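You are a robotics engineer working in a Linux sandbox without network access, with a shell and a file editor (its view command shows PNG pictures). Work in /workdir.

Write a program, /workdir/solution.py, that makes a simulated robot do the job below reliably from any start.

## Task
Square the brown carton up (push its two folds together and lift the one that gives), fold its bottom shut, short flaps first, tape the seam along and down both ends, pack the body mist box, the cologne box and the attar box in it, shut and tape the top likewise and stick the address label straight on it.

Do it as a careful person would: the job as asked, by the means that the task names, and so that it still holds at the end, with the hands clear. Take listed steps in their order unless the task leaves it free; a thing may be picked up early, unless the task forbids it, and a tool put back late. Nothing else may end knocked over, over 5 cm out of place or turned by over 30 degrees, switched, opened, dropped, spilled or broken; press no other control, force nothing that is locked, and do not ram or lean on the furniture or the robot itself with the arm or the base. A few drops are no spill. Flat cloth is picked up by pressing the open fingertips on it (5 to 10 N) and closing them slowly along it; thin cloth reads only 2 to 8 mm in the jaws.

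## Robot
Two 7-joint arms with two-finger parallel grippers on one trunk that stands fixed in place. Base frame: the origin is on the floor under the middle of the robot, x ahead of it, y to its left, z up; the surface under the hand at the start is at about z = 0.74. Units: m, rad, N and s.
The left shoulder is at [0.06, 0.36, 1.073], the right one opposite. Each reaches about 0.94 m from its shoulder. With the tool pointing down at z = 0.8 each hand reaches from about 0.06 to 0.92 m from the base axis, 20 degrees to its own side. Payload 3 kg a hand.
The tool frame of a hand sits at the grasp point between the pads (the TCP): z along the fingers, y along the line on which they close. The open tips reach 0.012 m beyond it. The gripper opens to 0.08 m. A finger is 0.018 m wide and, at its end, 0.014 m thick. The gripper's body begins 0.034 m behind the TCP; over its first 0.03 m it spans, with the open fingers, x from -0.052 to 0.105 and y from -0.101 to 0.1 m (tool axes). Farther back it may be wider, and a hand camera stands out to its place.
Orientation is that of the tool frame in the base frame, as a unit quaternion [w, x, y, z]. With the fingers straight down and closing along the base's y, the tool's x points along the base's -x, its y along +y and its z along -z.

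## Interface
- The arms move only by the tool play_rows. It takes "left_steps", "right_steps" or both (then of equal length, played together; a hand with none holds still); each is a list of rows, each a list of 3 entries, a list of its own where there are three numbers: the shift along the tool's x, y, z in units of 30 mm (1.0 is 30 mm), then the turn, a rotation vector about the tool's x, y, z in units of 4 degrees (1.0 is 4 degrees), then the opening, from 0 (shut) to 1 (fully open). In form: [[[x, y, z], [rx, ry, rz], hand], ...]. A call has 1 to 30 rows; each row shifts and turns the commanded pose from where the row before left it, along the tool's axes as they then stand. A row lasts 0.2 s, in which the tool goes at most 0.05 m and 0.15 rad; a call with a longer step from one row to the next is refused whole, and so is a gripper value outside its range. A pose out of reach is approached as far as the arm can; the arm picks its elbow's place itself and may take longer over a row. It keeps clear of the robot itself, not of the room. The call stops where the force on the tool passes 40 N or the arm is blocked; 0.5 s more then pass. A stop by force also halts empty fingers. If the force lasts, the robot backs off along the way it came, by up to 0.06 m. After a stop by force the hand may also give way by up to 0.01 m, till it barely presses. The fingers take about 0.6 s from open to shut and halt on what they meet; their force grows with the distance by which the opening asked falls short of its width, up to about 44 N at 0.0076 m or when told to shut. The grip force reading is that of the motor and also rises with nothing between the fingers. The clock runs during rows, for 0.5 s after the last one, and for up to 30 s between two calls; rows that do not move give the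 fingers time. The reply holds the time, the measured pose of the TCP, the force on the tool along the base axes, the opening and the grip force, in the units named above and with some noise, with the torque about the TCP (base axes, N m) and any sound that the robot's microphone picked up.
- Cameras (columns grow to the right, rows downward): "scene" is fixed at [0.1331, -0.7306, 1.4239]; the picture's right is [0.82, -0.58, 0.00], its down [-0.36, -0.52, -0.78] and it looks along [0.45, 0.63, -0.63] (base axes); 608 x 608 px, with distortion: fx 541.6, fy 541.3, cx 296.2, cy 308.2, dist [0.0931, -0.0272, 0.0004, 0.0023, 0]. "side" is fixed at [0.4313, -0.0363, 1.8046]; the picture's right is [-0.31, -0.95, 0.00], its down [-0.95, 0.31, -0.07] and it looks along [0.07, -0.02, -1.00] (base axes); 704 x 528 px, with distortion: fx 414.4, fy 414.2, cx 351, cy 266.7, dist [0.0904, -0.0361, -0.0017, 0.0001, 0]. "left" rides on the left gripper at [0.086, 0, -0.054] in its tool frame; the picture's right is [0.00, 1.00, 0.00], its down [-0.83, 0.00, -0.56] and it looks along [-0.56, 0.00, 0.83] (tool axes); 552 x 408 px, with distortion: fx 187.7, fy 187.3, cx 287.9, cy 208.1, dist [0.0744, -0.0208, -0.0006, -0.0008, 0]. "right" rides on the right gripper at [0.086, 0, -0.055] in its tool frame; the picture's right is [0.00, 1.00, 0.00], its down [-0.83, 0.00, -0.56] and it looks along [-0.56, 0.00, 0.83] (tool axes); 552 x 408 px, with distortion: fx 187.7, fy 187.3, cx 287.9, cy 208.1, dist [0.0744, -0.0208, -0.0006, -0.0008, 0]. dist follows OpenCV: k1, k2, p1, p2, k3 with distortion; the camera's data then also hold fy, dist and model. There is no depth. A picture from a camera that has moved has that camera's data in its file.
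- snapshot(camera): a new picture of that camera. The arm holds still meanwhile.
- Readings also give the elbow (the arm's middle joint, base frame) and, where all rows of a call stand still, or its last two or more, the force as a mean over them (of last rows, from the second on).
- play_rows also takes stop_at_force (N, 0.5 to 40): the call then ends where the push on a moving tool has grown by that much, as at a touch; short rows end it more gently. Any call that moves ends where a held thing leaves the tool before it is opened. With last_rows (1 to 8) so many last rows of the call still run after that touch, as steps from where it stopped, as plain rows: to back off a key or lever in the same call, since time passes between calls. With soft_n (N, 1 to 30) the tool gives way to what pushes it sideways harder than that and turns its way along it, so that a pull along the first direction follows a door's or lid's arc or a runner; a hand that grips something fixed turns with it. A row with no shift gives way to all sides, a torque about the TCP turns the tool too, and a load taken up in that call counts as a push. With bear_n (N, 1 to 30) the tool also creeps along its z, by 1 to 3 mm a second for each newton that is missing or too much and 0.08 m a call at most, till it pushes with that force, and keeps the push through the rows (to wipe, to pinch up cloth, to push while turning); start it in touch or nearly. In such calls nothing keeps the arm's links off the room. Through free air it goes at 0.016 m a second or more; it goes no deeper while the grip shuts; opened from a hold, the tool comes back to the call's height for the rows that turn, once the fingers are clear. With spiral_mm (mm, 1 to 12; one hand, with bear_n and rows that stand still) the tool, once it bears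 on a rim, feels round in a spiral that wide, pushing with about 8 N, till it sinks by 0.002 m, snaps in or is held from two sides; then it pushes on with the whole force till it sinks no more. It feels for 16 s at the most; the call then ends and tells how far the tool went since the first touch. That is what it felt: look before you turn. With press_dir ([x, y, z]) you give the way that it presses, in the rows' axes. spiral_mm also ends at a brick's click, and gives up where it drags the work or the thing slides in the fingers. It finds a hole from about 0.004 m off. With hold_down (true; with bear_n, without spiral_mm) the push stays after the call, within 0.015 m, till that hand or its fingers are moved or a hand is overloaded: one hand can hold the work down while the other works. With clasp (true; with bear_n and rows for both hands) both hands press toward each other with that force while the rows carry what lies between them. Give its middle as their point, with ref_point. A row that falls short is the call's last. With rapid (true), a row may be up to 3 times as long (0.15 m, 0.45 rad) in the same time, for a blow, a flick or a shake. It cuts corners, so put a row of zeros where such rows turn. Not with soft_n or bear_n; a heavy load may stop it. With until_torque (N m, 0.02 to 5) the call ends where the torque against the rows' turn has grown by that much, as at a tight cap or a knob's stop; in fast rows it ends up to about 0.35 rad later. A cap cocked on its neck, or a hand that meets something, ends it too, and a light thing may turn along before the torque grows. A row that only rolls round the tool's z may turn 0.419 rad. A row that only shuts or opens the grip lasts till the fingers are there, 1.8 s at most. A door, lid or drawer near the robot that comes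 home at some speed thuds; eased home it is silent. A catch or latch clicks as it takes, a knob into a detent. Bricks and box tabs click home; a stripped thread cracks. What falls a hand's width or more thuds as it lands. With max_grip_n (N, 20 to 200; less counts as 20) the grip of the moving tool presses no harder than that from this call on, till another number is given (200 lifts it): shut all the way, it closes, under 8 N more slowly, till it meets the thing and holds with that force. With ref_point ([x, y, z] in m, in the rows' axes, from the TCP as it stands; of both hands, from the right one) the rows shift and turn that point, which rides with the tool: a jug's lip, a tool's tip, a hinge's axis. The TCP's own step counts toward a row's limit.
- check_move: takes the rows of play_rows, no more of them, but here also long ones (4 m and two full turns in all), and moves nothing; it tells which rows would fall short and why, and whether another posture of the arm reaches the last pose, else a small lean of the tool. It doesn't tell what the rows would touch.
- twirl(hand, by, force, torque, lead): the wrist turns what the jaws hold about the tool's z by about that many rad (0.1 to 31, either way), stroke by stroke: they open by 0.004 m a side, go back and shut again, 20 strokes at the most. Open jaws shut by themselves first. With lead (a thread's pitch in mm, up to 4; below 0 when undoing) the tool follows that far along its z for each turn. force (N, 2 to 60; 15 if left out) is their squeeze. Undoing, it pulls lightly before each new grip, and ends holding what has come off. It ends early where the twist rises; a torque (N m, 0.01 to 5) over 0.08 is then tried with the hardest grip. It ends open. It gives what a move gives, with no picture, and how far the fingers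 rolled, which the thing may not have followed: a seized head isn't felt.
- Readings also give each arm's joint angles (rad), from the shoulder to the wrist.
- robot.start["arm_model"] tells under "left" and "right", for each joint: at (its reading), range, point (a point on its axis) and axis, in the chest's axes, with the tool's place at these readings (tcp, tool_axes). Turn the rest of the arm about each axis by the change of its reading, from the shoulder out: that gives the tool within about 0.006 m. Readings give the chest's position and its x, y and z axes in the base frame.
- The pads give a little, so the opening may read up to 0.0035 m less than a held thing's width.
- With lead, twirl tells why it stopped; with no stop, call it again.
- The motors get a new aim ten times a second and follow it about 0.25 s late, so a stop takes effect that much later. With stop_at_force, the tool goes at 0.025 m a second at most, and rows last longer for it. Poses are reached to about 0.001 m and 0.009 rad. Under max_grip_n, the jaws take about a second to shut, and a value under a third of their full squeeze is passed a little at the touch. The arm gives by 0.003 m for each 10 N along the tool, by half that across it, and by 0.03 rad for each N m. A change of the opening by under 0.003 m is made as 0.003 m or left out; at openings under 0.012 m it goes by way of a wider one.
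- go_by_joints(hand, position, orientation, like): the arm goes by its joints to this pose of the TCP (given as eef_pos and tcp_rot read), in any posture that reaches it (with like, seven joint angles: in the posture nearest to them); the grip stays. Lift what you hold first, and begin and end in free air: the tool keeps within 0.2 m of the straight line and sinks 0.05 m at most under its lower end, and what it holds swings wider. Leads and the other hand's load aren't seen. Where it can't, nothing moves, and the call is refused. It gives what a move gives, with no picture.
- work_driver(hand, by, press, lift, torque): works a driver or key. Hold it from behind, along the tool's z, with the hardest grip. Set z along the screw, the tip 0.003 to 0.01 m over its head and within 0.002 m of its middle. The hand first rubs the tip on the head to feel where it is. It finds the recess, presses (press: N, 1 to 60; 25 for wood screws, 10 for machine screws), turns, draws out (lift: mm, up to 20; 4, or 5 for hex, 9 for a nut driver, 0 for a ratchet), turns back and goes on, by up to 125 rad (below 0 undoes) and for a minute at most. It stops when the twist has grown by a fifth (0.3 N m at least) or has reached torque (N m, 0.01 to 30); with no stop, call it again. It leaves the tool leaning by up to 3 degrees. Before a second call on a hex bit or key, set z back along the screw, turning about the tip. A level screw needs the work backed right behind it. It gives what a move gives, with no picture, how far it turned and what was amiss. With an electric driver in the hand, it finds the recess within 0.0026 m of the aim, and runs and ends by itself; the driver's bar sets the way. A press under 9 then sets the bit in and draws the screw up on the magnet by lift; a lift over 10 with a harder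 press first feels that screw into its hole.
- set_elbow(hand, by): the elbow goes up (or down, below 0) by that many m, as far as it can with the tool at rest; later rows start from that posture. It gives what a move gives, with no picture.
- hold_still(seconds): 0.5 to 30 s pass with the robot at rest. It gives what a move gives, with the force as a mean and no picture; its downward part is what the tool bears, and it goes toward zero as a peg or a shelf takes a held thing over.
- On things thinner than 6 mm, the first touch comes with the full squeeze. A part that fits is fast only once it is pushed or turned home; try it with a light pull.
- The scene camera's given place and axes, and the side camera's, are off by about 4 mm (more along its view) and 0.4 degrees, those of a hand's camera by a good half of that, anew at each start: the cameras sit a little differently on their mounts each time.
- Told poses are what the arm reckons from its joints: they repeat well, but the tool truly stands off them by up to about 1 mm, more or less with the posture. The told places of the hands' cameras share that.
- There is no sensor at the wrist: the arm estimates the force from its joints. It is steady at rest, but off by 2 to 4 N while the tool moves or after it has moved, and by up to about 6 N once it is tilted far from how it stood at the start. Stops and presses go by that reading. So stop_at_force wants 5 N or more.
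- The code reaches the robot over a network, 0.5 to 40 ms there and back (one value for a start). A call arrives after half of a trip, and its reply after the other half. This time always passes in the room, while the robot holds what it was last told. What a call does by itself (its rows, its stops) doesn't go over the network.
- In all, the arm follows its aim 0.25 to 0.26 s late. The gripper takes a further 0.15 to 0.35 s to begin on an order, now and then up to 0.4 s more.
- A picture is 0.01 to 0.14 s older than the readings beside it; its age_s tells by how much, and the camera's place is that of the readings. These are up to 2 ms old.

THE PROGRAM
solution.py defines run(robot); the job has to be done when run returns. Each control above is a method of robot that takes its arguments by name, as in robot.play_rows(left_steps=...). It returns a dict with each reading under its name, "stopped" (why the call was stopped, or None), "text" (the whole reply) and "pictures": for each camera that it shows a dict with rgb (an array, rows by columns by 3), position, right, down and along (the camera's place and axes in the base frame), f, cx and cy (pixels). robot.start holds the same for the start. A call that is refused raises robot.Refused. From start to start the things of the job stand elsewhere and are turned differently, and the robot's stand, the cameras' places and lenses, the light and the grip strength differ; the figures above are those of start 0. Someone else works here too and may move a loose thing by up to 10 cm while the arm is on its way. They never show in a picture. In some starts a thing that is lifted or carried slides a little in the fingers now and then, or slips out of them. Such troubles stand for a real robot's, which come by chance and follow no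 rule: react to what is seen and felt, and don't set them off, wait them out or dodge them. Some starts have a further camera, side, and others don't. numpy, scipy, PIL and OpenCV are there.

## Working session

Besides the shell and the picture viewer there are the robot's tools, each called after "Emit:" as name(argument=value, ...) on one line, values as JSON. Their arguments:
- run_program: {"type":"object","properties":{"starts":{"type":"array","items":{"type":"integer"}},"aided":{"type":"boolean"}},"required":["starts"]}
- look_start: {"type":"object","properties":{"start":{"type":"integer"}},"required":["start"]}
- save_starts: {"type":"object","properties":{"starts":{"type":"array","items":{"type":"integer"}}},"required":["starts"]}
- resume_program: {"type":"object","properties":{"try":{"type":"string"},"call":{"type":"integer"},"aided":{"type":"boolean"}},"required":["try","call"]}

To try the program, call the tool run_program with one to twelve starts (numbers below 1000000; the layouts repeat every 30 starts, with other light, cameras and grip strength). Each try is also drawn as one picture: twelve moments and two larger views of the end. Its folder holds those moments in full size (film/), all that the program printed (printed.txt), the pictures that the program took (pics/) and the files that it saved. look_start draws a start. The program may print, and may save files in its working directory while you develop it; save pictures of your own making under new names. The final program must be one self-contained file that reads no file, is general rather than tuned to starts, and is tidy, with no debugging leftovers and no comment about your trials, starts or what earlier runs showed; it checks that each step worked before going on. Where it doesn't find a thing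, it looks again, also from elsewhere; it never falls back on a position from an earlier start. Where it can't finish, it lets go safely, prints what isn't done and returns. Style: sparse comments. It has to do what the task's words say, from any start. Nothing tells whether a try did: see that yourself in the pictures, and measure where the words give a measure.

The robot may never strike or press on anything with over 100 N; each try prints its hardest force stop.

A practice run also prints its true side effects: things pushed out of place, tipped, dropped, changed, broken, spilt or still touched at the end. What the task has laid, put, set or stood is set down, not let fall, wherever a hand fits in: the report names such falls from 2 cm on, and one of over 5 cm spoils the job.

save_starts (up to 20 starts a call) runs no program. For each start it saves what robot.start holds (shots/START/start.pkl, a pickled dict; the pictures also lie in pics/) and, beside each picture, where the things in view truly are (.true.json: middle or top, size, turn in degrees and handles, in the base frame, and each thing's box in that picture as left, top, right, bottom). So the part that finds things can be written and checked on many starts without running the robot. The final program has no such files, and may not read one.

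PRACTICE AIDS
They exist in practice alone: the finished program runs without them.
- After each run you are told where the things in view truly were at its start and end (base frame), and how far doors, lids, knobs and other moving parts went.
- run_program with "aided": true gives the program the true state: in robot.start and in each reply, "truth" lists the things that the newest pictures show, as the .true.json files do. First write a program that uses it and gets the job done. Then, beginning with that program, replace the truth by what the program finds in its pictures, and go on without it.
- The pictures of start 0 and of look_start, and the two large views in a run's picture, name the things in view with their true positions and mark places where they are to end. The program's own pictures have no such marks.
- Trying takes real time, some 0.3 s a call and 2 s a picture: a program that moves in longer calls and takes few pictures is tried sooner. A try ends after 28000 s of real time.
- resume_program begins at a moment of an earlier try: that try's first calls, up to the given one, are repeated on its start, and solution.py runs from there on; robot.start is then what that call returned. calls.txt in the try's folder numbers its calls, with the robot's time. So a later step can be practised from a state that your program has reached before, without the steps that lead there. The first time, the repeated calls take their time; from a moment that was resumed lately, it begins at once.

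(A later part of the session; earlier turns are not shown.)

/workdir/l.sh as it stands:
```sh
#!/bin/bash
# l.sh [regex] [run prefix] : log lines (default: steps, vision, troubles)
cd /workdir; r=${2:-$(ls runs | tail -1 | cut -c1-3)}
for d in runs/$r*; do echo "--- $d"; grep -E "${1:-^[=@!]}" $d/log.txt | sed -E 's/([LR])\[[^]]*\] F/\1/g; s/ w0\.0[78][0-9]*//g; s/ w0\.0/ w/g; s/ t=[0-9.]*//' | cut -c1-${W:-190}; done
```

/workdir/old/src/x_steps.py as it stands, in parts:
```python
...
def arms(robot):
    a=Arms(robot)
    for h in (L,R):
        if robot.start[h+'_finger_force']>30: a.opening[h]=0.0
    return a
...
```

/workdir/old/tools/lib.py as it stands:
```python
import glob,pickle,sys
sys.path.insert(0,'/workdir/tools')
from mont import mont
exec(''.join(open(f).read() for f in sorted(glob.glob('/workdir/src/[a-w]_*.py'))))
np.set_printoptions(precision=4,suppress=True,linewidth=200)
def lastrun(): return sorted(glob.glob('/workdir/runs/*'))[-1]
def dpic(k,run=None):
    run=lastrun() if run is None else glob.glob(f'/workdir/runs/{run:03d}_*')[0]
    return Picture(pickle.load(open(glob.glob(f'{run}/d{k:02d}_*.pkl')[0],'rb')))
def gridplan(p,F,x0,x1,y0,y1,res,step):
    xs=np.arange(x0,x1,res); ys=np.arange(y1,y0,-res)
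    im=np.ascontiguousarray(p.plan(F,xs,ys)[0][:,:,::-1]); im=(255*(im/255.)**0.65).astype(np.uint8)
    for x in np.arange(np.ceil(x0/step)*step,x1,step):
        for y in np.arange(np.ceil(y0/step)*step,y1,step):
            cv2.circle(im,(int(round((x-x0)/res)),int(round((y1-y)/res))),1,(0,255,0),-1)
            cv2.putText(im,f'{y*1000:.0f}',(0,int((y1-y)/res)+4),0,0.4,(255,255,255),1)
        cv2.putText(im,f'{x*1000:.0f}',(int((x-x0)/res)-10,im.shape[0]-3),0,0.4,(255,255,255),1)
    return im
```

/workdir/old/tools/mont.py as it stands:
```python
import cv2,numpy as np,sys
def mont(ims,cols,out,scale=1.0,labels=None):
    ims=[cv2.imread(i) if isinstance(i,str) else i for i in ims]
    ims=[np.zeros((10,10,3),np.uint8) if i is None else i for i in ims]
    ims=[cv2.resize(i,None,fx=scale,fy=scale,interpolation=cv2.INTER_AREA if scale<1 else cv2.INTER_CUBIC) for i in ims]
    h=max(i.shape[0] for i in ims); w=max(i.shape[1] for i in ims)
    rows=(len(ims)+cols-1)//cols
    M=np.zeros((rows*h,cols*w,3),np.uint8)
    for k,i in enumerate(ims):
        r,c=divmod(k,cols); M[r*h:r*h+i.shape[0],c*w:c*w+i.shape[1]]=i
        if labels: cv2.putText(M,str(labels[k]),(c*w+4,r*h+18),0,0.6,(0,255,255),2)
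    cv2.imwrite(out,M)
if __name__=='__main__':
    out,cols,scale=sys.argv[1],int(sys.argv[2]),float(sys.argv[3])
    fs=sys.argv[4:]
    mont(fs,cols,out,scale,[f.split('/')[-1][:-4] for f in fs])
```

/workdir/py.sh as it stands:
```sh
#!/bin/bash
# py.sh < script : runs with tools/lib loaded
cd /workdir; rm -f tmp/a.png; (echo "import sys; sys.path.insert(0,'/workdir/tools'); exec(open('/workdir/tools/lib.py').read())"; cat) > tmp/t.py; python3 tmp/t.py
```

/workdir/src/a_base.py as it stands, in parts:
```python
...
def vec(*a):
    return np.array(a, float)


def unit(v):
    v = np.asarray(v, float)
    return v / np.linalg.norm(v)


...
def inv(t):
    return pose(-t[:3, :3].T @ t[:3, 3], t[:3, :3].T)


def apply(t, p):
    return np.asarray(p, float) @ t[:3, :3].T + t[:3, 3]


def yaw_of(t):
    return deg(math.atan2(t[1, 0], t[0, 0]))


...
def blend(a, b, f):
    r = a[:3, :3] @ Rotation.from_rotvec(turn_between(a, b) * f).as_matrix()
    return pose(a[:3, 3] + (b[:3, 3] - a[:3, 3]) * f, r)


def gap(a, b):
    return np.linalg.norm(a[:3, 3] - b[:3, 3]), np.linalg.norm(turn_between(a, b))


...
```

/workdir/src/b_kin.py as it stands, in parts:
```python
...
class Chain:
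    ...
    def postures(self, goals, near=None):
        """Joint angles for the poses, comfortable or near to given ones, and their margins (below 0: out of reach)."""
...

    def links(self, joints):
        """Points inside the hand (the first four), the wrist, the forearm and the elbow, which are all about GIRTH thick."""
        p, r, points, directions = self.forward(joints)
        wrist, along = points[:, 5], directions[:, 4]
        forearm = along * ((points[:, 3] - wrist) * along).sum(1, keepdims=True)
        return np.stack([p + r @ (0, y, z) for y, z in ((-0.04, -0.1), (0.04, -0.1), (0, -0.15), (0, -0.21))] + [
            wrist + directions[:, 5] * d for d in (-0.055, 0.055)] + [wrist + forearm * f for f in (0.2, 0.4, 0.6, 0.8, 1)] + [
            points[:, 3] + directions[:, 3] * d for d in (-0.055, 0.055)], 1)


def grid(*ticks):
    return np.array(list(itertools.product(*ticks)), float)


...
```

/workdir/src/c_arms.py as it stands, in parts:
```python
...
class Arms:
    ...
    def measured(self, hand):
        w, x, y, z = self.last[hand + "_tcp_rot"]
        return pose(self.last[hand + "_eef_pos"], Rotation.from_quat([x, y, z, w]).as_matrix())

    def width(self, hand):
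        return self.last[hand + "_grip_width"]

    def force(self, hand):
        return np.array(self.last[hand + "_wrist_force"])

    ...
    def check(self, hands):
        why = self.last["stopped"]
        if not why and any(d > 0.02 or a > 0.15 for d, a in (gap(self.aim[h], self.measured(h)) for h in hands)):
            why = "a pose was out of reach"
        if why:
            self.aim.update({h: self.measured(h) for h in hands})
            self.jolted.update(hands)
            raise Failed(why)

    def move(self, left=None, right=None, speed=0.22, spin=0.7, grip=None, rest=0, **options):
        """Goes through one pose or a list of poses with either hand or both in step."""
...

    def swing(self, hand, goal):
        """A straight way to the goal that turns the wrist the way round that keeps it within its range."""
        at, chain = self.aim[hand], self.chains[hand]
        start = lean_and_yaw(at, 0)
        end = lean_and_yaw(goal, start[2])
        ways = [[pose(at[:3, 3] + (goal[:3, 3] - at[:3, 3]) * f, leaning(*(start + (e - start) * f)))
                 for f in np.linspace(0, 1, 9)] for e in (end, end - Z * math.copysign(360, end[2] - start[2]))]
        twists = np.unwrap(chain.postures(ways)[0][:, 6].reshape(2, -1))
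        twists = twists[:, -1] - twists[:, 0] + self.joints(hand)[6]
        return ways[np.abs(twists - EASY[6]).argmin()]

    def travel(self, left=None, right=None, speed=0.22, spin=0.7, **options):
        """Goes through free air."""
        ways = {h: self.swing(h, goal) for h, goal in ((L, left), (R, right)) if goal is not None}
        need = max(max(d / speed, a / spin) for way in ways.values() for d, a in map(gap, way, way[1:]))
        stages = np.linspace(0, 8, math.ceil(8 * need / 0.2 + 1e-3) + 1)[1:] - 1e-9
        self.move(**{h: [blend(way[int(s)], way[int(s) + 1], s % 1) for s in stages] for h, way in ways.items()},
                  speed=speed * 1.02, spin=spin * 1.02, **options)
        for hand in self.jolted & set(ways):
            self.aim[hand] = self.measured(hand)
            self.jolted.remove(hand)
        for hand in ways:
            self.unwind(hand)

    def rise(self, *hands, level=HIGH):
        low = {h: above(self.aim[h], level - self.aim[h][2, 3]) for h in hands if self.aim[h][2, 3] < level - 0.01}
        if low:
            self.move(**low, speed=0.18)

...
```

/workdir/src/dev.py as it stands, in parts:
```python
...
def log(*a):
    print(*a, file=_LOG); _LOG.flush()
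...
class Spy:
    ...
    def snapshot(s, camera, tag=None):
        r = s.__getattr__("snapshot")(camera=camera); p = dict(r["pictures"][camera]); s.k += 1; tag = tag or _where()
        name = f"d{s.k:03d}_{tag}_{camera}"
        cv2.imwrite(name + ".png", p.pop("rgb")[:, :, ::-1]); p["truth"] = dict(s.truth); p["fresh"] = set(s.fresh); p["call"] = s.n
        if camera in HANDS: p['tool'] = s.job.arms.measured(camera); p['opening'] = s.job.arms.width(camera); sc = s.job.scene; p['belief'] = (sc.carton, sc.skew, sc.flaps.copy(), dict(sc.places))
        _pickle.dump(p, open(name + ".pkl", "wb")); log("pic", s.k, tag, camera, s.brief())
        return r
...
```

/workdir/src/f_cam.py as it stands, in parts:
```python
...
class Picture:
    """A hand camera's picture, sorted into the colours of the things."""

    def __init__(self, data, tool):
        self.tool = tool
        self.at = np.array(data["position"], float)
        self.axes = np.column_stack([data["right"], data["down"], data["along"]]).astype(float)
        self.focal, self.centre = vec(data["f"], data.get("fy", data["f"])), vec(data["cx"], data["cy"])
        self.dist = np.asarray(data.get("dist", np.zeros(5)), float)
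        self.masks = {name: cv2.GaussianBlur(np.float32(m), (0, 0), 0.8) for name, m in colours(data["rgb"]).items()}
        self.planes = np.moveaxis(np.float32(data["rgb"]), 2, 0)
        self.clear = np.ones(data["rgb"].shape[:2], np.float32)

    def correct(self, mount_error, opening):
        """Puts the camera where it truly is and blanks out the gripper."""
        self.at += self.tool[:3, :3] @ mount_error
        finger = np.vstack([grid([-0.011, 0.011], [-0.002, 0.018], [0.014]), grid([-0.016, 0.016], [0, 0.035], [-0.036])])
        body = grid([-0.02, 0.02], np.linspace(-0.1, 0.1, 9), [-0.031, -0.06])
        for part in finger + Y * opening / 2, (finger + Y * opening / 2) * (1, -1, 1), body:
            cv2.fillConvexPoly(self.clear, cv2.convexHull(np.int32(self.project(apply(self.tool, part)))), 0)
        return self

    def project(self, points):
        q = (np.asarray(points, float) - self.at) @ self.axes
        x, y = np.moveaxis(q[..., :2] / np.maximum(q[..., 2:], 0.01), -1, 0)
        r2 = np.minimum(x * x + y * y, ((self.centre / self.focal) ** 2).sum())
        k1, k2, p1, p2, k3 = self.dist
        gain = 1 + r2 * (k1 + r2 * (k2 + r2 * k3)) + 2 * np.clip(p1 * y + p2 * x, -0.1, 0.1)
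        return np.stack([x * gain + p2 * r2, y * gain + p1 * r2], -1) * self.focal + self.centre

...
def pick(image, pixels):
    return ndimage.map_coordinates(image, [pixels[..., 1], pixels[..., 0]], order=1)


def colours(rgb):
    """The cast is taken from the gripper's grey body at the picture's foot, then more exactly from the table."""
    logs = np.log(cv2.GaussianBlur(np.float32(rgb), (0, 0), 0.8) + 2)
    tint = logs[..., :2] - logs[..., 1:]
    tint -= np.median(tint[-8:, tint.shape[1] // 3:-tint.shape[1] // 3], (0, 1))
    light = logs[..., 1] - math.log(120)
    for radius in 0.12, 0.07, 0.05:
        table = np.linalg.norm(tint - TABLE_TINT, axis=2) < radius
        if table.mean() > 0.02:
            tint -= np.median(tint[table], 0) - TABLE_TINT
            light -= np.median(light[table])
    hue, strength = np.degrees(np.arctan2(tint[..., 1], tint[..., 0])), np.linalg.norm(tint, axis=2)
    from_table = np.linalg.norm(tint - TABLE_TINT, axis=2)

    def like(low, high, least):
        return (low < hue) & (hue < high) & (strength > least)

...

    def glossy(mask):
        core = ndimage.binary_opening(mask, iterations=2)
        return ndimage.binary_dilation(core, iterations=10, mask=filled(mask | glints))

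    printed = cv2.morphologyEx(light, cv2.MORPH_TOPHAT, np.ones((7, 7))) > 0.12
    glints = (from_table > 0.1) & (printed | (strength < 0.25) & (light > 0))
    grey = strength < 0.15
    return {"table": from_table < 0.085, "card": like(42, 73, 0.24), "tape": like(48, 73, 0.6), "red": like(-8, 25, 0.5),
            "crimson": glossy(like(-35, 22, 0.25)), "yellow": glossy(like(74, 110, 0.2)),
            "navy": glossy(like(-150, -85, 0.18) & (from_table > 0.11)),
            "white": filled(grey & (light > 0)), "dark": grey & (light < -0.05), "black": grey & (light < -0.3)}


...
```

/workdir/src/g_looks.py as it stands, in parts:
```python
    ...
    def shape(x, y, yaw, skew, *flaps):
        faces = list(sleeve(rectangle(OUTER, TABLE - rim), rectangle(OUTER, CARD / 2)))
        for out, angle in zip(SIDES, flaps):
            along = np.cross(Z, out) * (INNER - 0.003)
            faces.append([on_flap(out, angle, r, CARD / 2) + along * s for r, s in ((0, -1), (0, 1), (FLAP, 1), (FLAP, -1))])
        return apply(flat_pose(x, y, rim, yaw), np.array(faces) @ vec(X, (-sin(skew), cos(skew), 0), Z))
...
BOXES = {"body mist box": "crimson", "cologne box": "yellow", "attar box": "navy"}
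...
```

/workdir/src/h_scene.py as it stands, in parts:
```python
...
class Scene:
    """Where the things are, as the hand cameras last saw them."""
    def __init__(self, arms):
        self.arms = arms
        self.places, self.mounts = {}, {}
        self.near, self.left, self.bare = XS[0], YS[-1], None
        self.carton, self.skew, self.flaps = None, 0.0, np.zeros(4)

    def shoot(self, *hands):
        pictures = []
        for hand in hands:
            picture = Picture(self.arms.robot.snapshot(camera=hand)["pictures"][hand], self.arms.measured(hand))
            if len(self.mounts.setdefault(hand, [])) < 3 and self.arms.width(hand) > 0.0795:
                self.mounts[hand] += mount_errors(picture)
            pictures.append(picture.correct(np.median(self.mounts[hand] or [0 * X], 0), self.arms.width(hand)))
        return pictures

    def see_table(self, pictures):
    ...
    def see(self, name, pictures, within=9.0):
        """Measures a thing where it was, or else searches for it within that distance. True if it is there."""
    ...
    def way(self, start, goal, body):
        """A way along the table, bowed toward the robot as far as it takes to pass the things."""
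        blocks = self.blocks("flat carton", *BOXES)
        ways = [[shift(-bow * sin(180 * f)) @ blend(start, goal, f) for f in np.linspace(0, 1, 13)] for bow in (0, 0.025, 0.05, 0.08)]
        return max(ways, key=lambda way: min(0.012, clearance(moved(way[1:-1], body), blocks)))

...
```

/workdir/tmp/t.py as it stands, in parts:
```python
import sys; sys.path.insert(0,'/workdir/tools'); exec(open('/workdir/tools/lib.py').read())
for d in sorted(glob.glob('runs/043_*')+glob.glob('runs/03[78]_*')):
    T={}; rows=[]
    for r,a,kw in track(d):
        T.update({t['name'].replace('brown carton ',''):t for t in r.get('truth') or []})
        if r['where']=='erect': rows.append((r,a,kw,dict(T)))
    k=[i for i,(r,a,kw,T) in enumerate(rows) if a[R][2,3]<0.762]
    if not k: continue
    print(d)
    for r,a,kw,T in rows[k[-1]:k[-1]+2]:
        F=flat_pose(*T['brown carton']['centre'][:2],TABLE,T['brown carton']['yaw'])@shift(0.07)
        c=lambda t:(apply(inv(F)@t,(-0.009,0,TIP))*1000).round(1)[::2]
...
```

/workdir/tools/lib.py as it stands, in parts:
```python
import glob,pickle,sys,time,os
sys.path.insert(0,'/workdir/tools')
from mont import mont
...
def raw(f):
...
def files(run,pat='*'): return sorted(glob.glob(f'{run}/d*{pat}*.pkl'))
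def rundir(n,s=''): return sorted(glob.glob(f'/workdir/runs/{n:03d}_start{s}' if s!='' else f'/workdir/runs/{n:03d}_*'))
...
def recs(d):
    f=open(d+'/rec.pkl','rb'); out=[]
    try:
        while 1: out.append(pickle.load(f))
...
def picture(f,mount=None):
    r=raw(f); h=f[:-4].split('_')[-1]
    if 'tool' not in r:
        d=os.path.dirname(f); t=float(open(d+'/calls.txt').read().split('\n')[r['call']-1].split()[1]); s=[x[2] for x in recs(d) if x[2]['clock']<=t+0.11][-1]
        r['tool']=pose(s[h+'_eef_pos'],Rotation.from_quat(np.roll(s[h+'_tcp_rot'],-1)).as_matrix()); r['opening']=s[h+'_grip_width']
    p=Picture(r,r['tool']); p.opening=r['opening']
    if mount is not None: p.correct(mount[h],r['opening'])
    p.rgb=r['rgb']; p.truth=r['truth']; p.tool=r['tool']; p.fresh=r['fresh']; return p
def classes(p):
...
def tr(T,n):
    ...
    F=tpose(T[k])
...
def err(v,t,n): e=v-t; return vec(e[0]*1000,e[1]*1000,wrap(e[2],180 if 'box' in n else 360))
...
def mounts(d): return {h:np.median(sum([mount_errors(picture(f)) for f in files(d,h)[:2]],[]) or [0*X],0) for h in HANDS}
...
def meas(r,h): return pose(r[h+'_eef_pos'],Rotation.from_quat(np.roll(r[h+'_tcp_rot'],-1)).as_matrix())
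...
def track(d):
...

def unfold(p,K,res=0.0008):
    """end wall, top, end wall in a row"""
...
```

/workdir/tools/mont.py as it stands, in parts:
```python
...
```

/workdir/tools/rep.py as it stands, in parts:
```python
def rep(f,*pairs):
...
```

```bash
cd /workdir && ./l.sh '@see' 043_start21 | cut -c1-110 | head -9; ./py.sh <<'E'
d=rundir(43,21)[0]; m=mounts(d); ps=[picture(f,m) for f in files(d,'survey')[:4]]
im=np.vstack([np.hstack([p.rgb[:,:,::-1] for p in ps[:2]]),np.hstack([classes(p) for p in ps[:2]])]); cv2.imwrite('tmp/a.png',im)
E
```

```text
--- runs/043_start21
@see tape gun s0.48 NOT SEEN
@see label s0.71 0.15 NOT SEEN
@see leaflet s0.44 NOT SEEN
@see flat carton s0.43 NOT SEEN
@see body mist box s0.44 0.55 0.24 0.56 0.17 (0.533,0.207,-14) err 0,1,0.7
@see cologne box s0.47 0.83 0.39 0.80 0.04 (0.546,0.053,24) err -0,2,-0.3
@see attar box s0.42 0.26 0.22 0.23 0.24 NOT SEEN
@see tape gun s0.58 NOT SEEN
```

View /workdir/tmp/a.png

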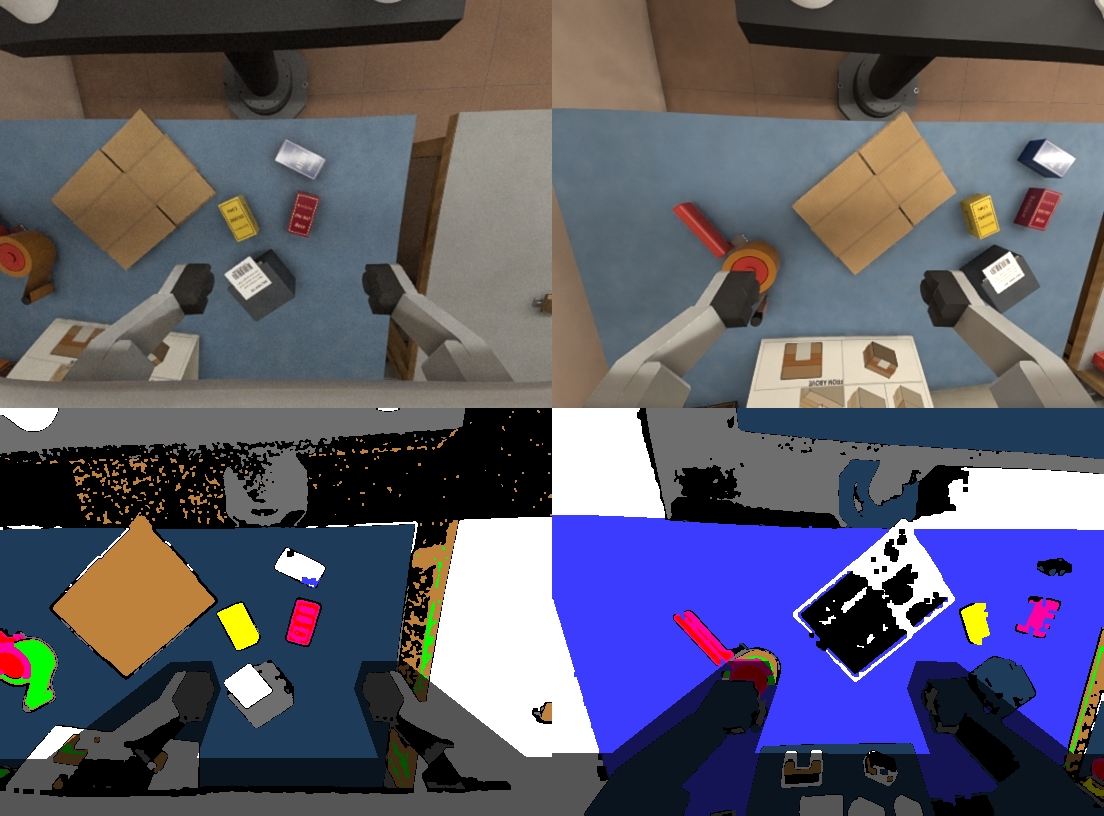

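```bash
cd /workdir && cat > tools/slides.py <<'E'
import sys; sys.path.insert(0,'/workdir/tools'); exec(open('/workdir/tools/lib.py').read())
for d in sorted(sum([glob.glob(f'/workdir/runs/{a}*') for a in sys.argv[1:]],[])):
    out=[]; ref={}
    for name,kw,r in recs(d):
        for t in r.get('truth') or []:
            n=t['name']; h=R if 'gun' in n else L
            if n not in BOXES and 'gun' not in n: continue
            p=apply(inv(meas(r,h)),t['centre']); held=abs(r[h+'_grip_width']-(0.022 if h==R else 0.052))<0.004 and np.linalg.norm(p)<0.06
            if held and n not in ref: ref[n]=[p,r['clock'],r['call'],[]]
            elif held and np.abs(p-ref[n][0]).max()>0.0025: ref[n][3].append(f"#{r['call']}{((p-ref[n][0])*1000).round().astype(int).tolist()}".replace(' ','')); ref[n][0]=p
            elif not held and n in ref: x=ref.pop(n); out.append(f"{n[0]}{r['clock']-x[1]:.0f}s"+''.join(x[3])+('DROP' if r['stopped'] else ''))
    print(d.split('/')[-1],*out)
E
python3 tools/slides.py 043 040 037; ./py.sh <<'E'
for s in (21,20,4,7):
  d=rundir(43,s)[0]
  for f in files(d,'survey')[:2]+files(d,'hover')[:1]:
    p=picture(f); logs=np.log(cv2.GaussianBlur(np.float32(p.rgb),(0,0),0.8)+2); tint=logs[...,:2]-logs[...,1:]
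    def at(P): q=p.project(apply(p.tool,P)); return np.median([pick(tint[...,k],q) for k in (0,1)],1).round(2)
    o=p.opening/2
    h,xe,ye=np.histogram2d(*tint.reshape(-1,2).T,np.arange(-1,1,0.02)); i,j=np.unravel_index(ndimage.gaussian_filter(h,1).argmax(),h.shape)
    print(s,f[-22:],'foot',np.median(tint[-8:,184:-184],(0,1)).round(2),'pad',at(grid([0.008],[-o-.006,o+.006,-o-.004,o+.004],[0,0.003,0.006])),'link',at(grid([0.01],[-o-.012,o+.012,-o-.008,o+.008],[-.015,-.02,-.025])),'mode',xe[i].round(2),ye[j].round(2))
E
```

```text
037_start0 b12s c12s a12s
037_start13 b13s c12s a13s r30s#155[1,6,0]
037_start8 b12s c11s a11s
040_start13 r77s b13s c13s a18s
043_start14
043_start20 b17s
043_start21
043_start22 b13s c13s a10sDROP
043_start23 b14s c18s a12s r81s b14s c13s a13s
043_start24 b14s#19[0,0,4] c17s a17s r84s b14s c2sDROP
043_start25 b13s c15s
043_start27 b13s c15s a16s r80s b14s
043_start28 b12s c12s a14s
043_start29 b12s c11s a12s
043_start4 b14s c14s a4sDROP
043_start7 b14s c16s a16s
21 1_survey.look_left.pkl foot [0.04 0.07] pad [0.06 0.09] link [0.05 0.09] mode 0.02 0.06
21 _survey.look_right.pkl foot [0.12 0.22] pad [0.09 0.11] link [0.08 0.13] mode -0.14 -0.1
20 1_survey.look_left.pkl foot [0.04 0.02] pad [0.05 0.03] link [0.02 0.03] mode -0.18 -0.18
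20 _survey.look_right.pkl foot [0.04 0.03] pad [0.05 0.01] link [0.03 0.03] mode -0.18 -0.18
20 .look_at_flat_left.pkl foot [0.04 0.02] pad [0.04 0.02] link [ 0.01 -0.  ] mode -0.18 -0.18
4 1_survey.look_left.pkl foot [0.03 0.01] pad [0.04 0.02] link [0.03 0.02] mode -0.18 -0.2
4 _survey.look_right.pkl foot [0.06 0.02] pad [0.07 0.02] link [0.05 0.01] mode -0.16 -0.2
4 .look_at_flat_left.pkl foot [0.03 0.01] pad [0.04 0.01] link [ 0.01 -0.01] mode -0.18 -0.2
7 1_survey.look_left.pkl foot [0.06 0.07] pad [0.06 0.07] link [0.06 0.09] mode 0.02 0.04
7 _survey.look_right.pkl foot [0.07 0.05] pad [0.07 0.05] link [0.07 0.07] mode -0.16 -0.16
7 .look_at_flat_left.pkl foot [0.06 0.07] pad [0.07 0.08] link [0.05 0.06] mode -0.14 -0.12
```

```bash
cd /workdir && grep -B3 "^!FAILED" runs/043_start23/log.txt | cut -c1-250; ./py.sh <<'E'
d=rundir(43,23)[0]
for r,a,kw in list(track(d))[-3:]: print(r['call'],a[R][:3,3],meas(r,R)[:3,3],gap(a[R],meas(r,R))[1],[l for l in r['text'].split('\n') if not l.startswith(('left','right','chest','clock'))])
rows=[]
for s in (23,24,27):
    d=rundir(43,s)[0]; m=mounts(d); fs=files(d,'see_tape')
    for a,b in zip(fs[::2],fs[1::2]):
        ps=[picture(f,m) for f in (a,b)]; K=raw(a)['belief'][0]; u=[unfold(p,K) for p in ps]; w=u[0].shape[1]//2
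        rows.append(np.hstack([u[0][:,:w],u[1][:,w:]]+[cv2.resize(p.rgb[:,:,::-1],(270,200)) for p in ps]))
cv2.imwrite('tmp/a.png',np.vstack(rows))
E
```

```text
#390 tape.shut t=774.6 L[0.4207,0.161,0.954] F[1,1,-2] w0.0801 R[0.1922,0.0182,1.0348] F[0,-2,-4] w0.0221 heard: snap | gun=[230,31,1021]y19t90
#391 put.tape t=775.3 R[0.1925,0.0178,1.0492] F[2,-2,-5] w0.0221 | gun=[230,31,1036]y19t90
!#392 put.tape t=777.3 R[0.2148,-0.0422,1.0492] F[2,-2,-4] w0.0221 right hand out of reach, approached as far as the arm can: row 2 (row 2: joint 4 at its end (1 is at the shoulder); short by 0.022 m and 0.0 | gun=[253,-31,1037]y11t81
!FAILED a pose was out of reach ['shut', 'tape', 'put', 'reach', 'travel', 'move']
390 [0.1922 0.0187 1.0346] [0.1922 0.0182 1.0348] 0.004330566697280542 ['heard: snap']
391 [0.1922 0.0187 1.05  ] [0.1925 0.0178 1.0492] 0.004330566697280542 []
392 [ 0.4096 -0.5889  1.05  ] [ 0.2148 -0.0422  1.0492] 1.4436338192807456 []
```

View /workdir/tmp/a.png

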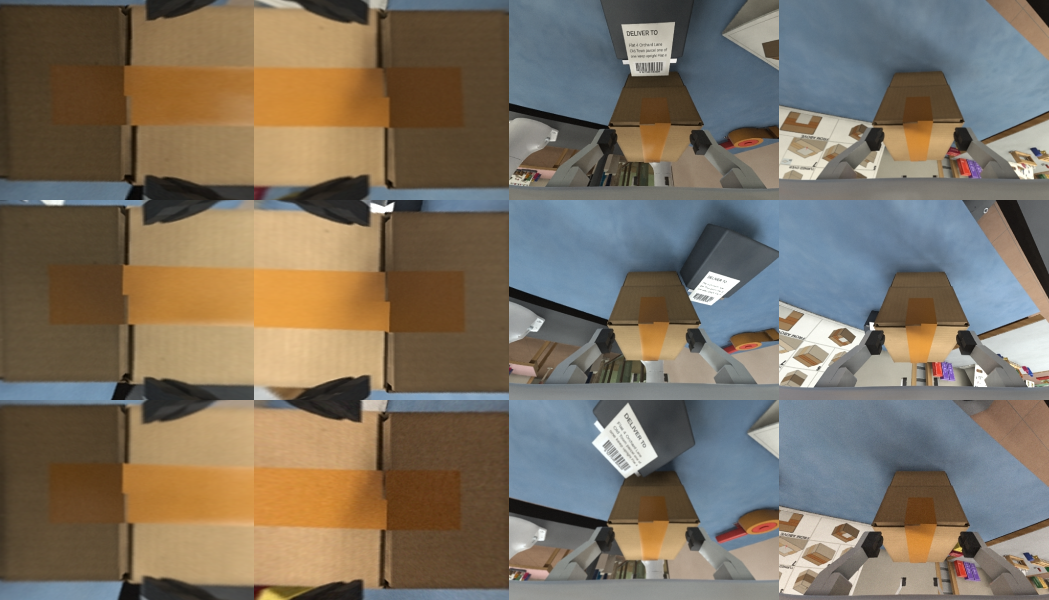

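```bash
cd /workdir && ./py.sh <<'E'
d=rundir(43,23)[0]
print(recs(d)[-1][2]['text'].split('right hand out')[1][:500], recs(d)[-1][2]['stopped'])
E
grep -h "heard" runs/043_start2[347]/log.txt | sed -E 's/ t=.*heard:/ /; s/\|.*//' | tr '\n' ';' ; echo; python3 tools/roll.py 043_start23 345 391 | cut -c1-150
```

```text
 of reach, approached as far as the arm can: row 2 (row 2: joint 4 at its end (1 is at the shoulder); short by 0.022 m and 0.052 rad)
right joints allow a turn about the tool's z of: [2.094, -3.491]
chest position: [-0.0, 0.0001, 1.0728]
chest axes: [[1.0, 0.0, 0.0], [0.0, 1.0, 0.0], [0.0, 0.0, 1.0]] None
#147 roll.tape  rip ;#149 roll.tape  rip ;#150 roll.tape  rip ;#151 hop.tape  rip ;#153 roll.tape  rip ;#154 roll.tape  rip ;#163 roll.tape  rip ;#164 roll.tape  rip ;#165 roll.tape  rip ;#166 roll.tape  rip ;#167 roll.tape  rip ;#170 roll.tape  rip ;#171 roll.tape  rip ;#173 roll.tape  rip ;#175 roll.tape  snap ;#348 touch.tape  rip ;#353 roll.tape  snap, rip ;#355 roll.tape  rip ;#357 roll.tape  rip ;#360 roll.tape  rip ;#361 roll.tape  rip ;#364 roll.tape  rip ;#372 roll.tape  rip, rip ;#373 roll.tape  rip ;#374 roll.tape  rip ;#375 roll.tape  rip, rip ;#376 roll.tape  rip ;#388 roll.tape  snap, rip ;#390 tape.shut  snap ;#150 roll.tape  rip ;#151 roll.tape  rip ;#152 roll.tape  rip ;#153 hop.tape  rip ;#155 roll.tape  rip ;#156 roll.tape  rip ;#165 roll.tape  rip ;#166 roll.tape  rip ;#167 roll.tape  rip ;#168 roll.tape  rip, rip ;#169 roll.tape  rip ;#172 roll.tape  rip ;#173 roll.tape  rip ;#174 roll.tape  rip ;#178 roll.tape  snap ;#148 roll.tape  rip ;#149 roll.tape  rip ;#150 roll.tape  rip ;#151 hop.tape  rip ;#153 roll.tape  rip ;#154 roll.tape  rip ;#163 roll.tape  rip ;#164 roll.tape  rip ;#165 roll.tape  rip ;#166 roll.tape  rip, rip ;#167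 roll.tape  rip ;#169 roll.tape  rip ;#171 roll.tape  rip ;#172 roll.tape  rip ;#176 roll.tape  snap ;
345 touc [-130, -54] lag [-1.4, 0.0] F [-2, 1, -6] 221 
346 touc [-130, -54] lag [-1.4, 0.0] F [-2, 2, -6] 221 
347 touc [-119, -54] lag [-1.2, 0.2] F [-1, 3, -4] 221 
348 touc [-119, -55] lag [2.3, 1.1] F [-4, 3, -5] 221 rip
349 touc [-119, -55] lag [3.4, 1.2] F [-5, 3, -5] 221 
350 roll [-117, -52] lag [4.2, 2.0] F [-4, 2, -3] 221 
351 roll [-116, -53] lag [5.4, 2.1] F [-6, 3, -3] 221 
352 roll [-116, -53] lag [6.0, 2.5] F [-7, 3, -4] 224 
353 roll [-115, -39] lag [4.6, 2.2] F [-5, 3, -5] 224 snap, rip
354 roll [-115, -39] lag [5.5, 2.4] F [-6, 3, -6] 224 
355 roll [-114, -23] lag [5.2, 2.4] F [-4, 2, -6] 224 rip
356 roll [-114, -23] lag [5.7, 2.3] F [-5, 2, -6] 224 
357 roll [-113, -7] lag [5.0, 2.9] F [-5, 2, -8] 224 rip
358 roll [-113, -7] lag [5.8, 3.0] F [-5, 2, -7] 224 
359 hop. [-89, 19] lag [-0.8, 0.3] F [-2, 2, -5] 221 
360 roll [-90, 14] lag [-3.8, -3.6] F [-1, 3, 5] 221 rip
361 roll [-75, 14] lag [-3.0, -3.0] F [-2, 2, 2] 221 rip
362 roll [-76, 14] lag [-2.9, -3.6] F [-2, 2, 2] 221 
363 roll [-75, 14] lag [-3.2, -4.2] F [-3, 2, 4] 221 
364 roll [-55, 14] lag [-3.4, -4.2] F [-1, 3, 7] 221 rip
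365 L [1, 0, 0] 
366 L [2, 0, -1] 
367 L [1, 1, -1] 
368 L [1, 0, 3] 
369 L [0, 1, 8] 
370 L [-1, 1, 12] 
371 L [-2, 1, 18] 
372 roll [-20, 15] lag [-1.8, -3.8] F [-1, 3, 10] 221 rip, rip
373 roll [14, 15] lag [1.4, -3.1] F [0, 3, 7] 221 rip
374 roll [49, 15] lag [3.1, -3.3] F [-2, 2, 8] 221 rip
375 roll [80, 15] lag [3.2, -2.9] F [-1, 3, 3] 218 rip, rip
376 roll [108, 10] lag [-1.7, 1.2] F [1, 4, -1] 221 rip
377 roll [109, 9] lag [-1.7, 0.0] F [1, 4, 1] 221 
378 roll [109, 9] lag [-1.5, -1.0] F [2, 4, 3] 221 
379 roll [109, 9] lag [-1.5, -1.4] F [2, 4, 3] 221 
380 hop. [130, -14] lag [-1.1, 1.4] F [0, 3, -3] 221 
381 roll [121, -10] lag [-1.7, 0.4] F [0, 3, -4] 221 
382 roll [118, -10] lag [-1.4, 0.4] F [1, 3, -4] 221 
383 roll [118, -11] lag [-2.8, 1.5] F [3, 2, -3] 221 
384 roll [118, -11] lag [-3.2, 1.4] F [4, 2, -3] 221 
385 roll [117, -33] lag [-3.2, 1.8] F [4, 2, -4] 221 
386 roll [117, -55] lag [-3.2, 1.9] F [3, 1, -3] 221 
387 roll [117, -55] lag [-3.6, 1.9] F [4, 1, -3] 221 
388 roll [116, -55] lag [-2.5, 1.6] F [4, 3, -6] 221 snap, rip
389 tape [153, -53] lag [-0.1, -0.2] F [-1, 3, -4] 221 
390 tape [153, 47] lag [-0.1, -0.2] F [1, 2, -4] 221 snap
```

```bash
cd /workdir && cp -r src bak/src_043 && ./e.sh <<'E'
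# arms
rep('c_arms.py','''        if not why and any(d > 0.02 or a > 0.15 for d, a in (gap(self.aim[h], self.measured(h)) for h in hands)):
''','''        astray = any(d > 0.02 or a > 0.15 for d, a in (gap(self.aim[h], self.measured(h)) for h in hands))
        if not why and (astray or "out of reach" in self.last["text"]):
''','''    def swing(self, hand, goal):''','''    def feel(self, force, **goals):
        """Goes slowly and stops at a touch of that force. True if it did."""
        try:
            self.move(**goals, speed=0.024, stop_at_force=force)
        except Failed:
            return True
        return False

    def swing(self, hand, goal):''','''        ways = {h: self.swing(h, goal) for h, goal in ((L, left), (R, right)) if goal is not None}
''','''        ways = {h: self.swing(h, goal) for h, goal in ((L, left), (R, right)) if goal is not None}
        ways = {h: [way[0], *self.chains[h].uncramped(way[1:])] for h, way in ways.items()}
''','''            self.move(**low, speed=0.18)''','''            self.move(**{h: self.chains[h].uncramped([blend(self.aim[h], t, 0.5), t]) for h, t in low.items()}, speed=0.18)''')
rep('b_kin.py','''    def links(self, joints):''','''    def uncramped(self, poses):
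        """The poses, moved away from the shoulder where the elbow could not bend enough for them."""
        poses = np.array(poses)
        for _ in range(6):
            cramped = np.flatnonzero(self.postures(poses)[0][:, 3] > self.high[3] - 0.01)
            if not len(cramped):
                break
            for k in cramped:
                poses[k, :2, 3] += 0.01 * unit((apply(poses[k], -0.21 * Z) - self.points[1])[:2])
        return poses

    def links(self, joints):''')
# colours
rep('f_cam.py','''        self.masks = {name: cv2.GaussianBlur(np.float32(m), (0, 0), 0.8) for name, m in colours(data["rgb"]).items()}
''','''        fingers = grid([0.008], np.outer((-1, 1), opening / 2 + vec(0.005, 0.008)).flat, np.linspace(-0.02, 0.006, 9))
        masks = colours(data["rgb"], self.project(apply(tool, fingers)))
        self.masks = {name: cv2.GaussianBlur(np.float32(mask), (0, 0), 0.8) for name, mask in masks.items()}
''','''    def __init__(self, data, tool):
        self.tool = tool
''','''    def __init__(self, data, tool, opening):
        self.tool, self.opening = tool, opening
''','def correct(self, mount_error, opening):','def correct(self, mount_error):',
'''        for part in finger + Y * opening / 2, (finger + Y * opening / 2) * (1, -1, 1), body:''','''        finger += Y * self.opening / 2
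        for part in finger, finger * (1, -1, 1), body:''',
'''def colours(rgb):
    """The cast is taken from the gripper's grey body at the picture's foot, then more exactly from the table."""''','''def colours(rgb, fingers):
    """The cast is taken from the pixels of the grey fingers, then more exactly from the table."""''',
'''    tint -= np.median(tint[-8:, tint.shape[1] // 3:-tint.shape[1] // 3], (0, 1))
''','''    tint -= [np.median(pick(tint[..., k], fingers)) - 0.01 for k in (0, 1)]
''','''    def glossy(mask):
        core = ndimage.binary_opening(mask, iterations=2)''','''    def glossy(mask, sheen=False):
        core = ndimage.binary_opening(mask | sheen, iterations=2)''',
'''glossy(like(-150, -85, 0.18) & (from_table > 0.11)),''','''glossy(like(-150, -85, 0.18) & (from_table > 0.11), like(-118, -60, 0.06) & glints),''')
rep('h_scene.py','''            picture = Picture(self.arms.robot.snapshot(camera=hand)["pictures"][hand], self.arms.measured(hand))
''','''            data = self.arms.robot.snapshot(camera=hand)["pictures"][hand]
            picture = Picture(data, self.arms.measured(hand), self.arms.width(hand))
''','''[0 * X], 0), self.arms.width(hand)))''','''[0 * X], 0)))''')
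rep('tools/lib.py',"p=Picture(r,r['tool']); p.opening=r['opening']","p=Picture(r,r['tool'],r['opening'])","p.correct(mount[h],r['opening'])","p.correct(mount[h])")
E
cat tools/evalv.py; ./py.sh <<'E'
d=rundir(43,21)[0]; m=mounts(d); ps=[picture(f,m) for f in files(d,'survey')[:4]]
im=np.vstack([np.hstack([classes(p) for p in ps[k:k+2]]) for k in (0,2)]); cv2.imwrite('tmp/a.png',cv2.resize(im,None,fx=0.7,fy=0.7,interpolation=cv2.INTER_AREA))
E
```

```text
# evalv.py what(c=carton,h=hover,s=survey) runs...
import sys; sys.path.insert(0,'/workdir/tools')
exec(open('/workdir/tools/lib.py').read())
if os.environ.get('PATCH'): exec(os.environ['PATCH'])
what=sys.argv[1]; E={}; V=os.environ.get('V')
def groups(d,pat):
    out=[]; last=-9
    for f in files(d,pat):
        r=pickle.load(open(f,'rb')); k=int(os.path.basename(f)[1:4]); b=pickle.dumps(r['belief'])
        if k==last+1 and b==lb: out[-1].append(f)
        else: out.append([f])
        last=k; lb=b
    return out
for d in sum([rundir(int(n)) for n in sys.argv[2:]],[]):
    if not os.path.exists(d+'/rec.pkl'): continue
    import zlib; st=sorted(glob.glob(d+'/state*.z'))
    if files(d,'survey') or not st: m=mounts(d)
    else: m={h:np.median(v,0) for h,v in pickle.loads(zlib.decompress(open(st[-1],'rb').read()))['scene']['mounts'].items()}
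    if 'c' in what:
      for g in groups(d,'measure_carton'):
        ps=[picture(f,m) for f in g]; sc=Scene(None); sc.carton,sc.skew,sc.flaps,sc.places=raw(g[0])['belief']; ok=sc.see_carton(ps); K,sk,fl=ktrue(ps[-1].truth)
        D=inv(K)@sc.carton; e=vec(D[0,3]*1000,D[1,3]*1000,wrap(yaw_of(D),180),sc.skew-sk,*(sc.flaps-fl))
        q=fit([(p,'card',standing(K[2,3])) for p in ps],[*sc.carton[:2,3],yaw_of(sc.carton),sc.skew,*sc.flaps],(0.008, 0.008, 4, 4, 12, 12, 12, 12))[1]
        if V or not ok: print(d[-11:],os.path.basename(g[0])[:4],g[0].split('.')[1][:8],len(g),ok,round(q,2),e.round(1).tolist())
        if ok: E.setdefault(g[0].split('.')[1].rsplit('_',1)[0]+str(K[2,3]<0.9),[]).append([*e,q])
    if 'h' in what or 's' in what:
      for g in (groups(d,'hover') if 'h' in what else [sorted(files(d,'left')[:2]+files(d,'right')[:2])]):
        ps=[picture(f,m) for f in g]; T=ps[-1].truth
        names=[n for n in LOOKS if tr(T,n) is not None and n!='leaflet']
        if 'h' in what: names=[min([n for n in names if {'look':'flat','take':'box','tape':'gun','stic':'label'}[g[0].split('.')[1][:4]] in n],key=lambda n:np.linalg.norm(tr(T,n)[:2]-ps[0].tool[:2,3]))]
        for n in names:
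            t=tr(T,n); v,q=fit([(p,LOOKS[n][2],lying(LOOKS[n][3])) for p in ps],t+(0.003,-0.003,2),(0.01,0.01,10)); E.setdefault(n,[]).append([*err(v,t,n),q])
            if V: print(d[-11:],os.path.basename(g[0])[:4],n,np.round(E[n][-1],2))
for n,e in E.items(): e=np.array(e); print(n,len(e),'mean',e.mean(0).round(2).tolist(),'sd',e.std(0).round(1).tolist()[:-1],'max',np.abs(e).max(0).round(1).tolist()[:4],'minq',e[:,-1].min().round(2))
```

View /workdir/tmp/a.png

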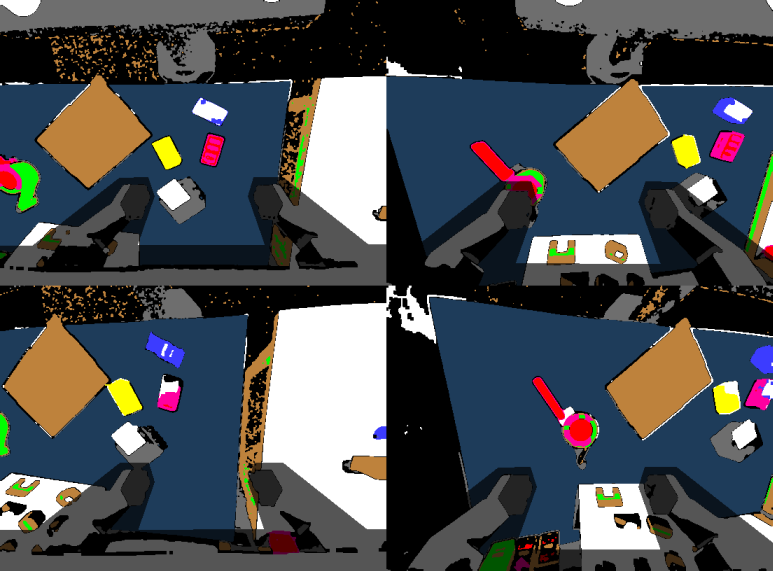

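```bash
cd /workdir && cat > tools/evals.py <<'E'
# full survey evaluation: evals.py runs...
import sys; sys.path.insert(0,'/workdir/tools'); exec(open('/workdir/tools/lib.py').read())
_f,_s=fit,spot; Q=[]
def fit(*a): r=_f(*a); Q.append(r[1]); return r
def spot(*a): r=_s(*a); Q.append(r[1]); return r
def one(d):
    m=mounts(d); ps=[picture(f,m) for f in sorted(files(d,'left')[:2]+files(d,'right')[:2])]; sc=Scene(None); sc.see_table(ps[:2]); sc.see_table(ps); out={}
    for n in ["tape gun", "label", "leaflet", "flat carton", *BOXES]:
        Q.clear(); ok=sc.see(n,ps); t=tr(ps[-1].truth,n); P=sc.places.get(n)
        out[n]=(ok,Q[0],max(Q[1:]+[0]),np.abs(err(vec(P[0,3],P[1,3],yaw_of(P)),t,n)).max() if ok and t is not None else 0)
    return d,out
import multiprocessing as mp
res=mp.Pool(2).map(one,[d for n in sys.argv[1:] for d in rundir(int(n))],1)
for d,o in res:
    for n,v in o.items():
        if not v[0] or v[3]>5 and n!='leaflet': print(d[-11:],n,np.round(v,2))
for n in res[0][1]:
    a=np.array([o[n] for d,o in res]); print(n,'score',np.sort(a[:,1])[[0,1,len(a)//2]].round(2),'q',np.sort(a[:,2])[[0,1,len(a)//2]].round(2),'maxerr',a[:,3].max().round(1))
E
OMP_NUM_THREADS=1 python3 tools/evals.py 34 35 36 43
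```

```text
034_start26 label [0.   0.49 0.   0.  ]
034_start26 leaflet [0.   0.75 0.   0.  ]
/034_start9 label [0.   0.63 0.   0.  ]
/035_start1 tape gun [1.   0.93 0.93 6.48]
/035_start1 attar box [1.   0.54 0.58 5.28]
/035_start5 body mist box [0.   0.65 0.29 0.  ]
043_start14 attar box [1.   0.7  0.89 5.03]
043_start25 attar box [1.   0.59 0.71 5.31]
tape gun score [0.77 0.81 0.91] q [0.78 0.86 0.93] maxerr 6.5
label score [0.49 0.63 0.92] q [0.   0.   0.96] maxerr 4.1
leaflet score [0.75 0.77 0.87] q [0.   0.54 0.85] maxerr 14.7
flat carton score [0.81 0.84 0.88] q [0.68 0.75 0.84] maxerr 4.5
body mist box score [0.46 0.48 0.56] q [0.29 0.54 0.78] maxerr 3.7
cologne box score [0.43 0.49 0.54] q [0.66 0.69 0.94] maxerr 4.2
attar box score [0.54 0.54 0.64] q [0.58 0.63 0.81] maxerr 5.3
```

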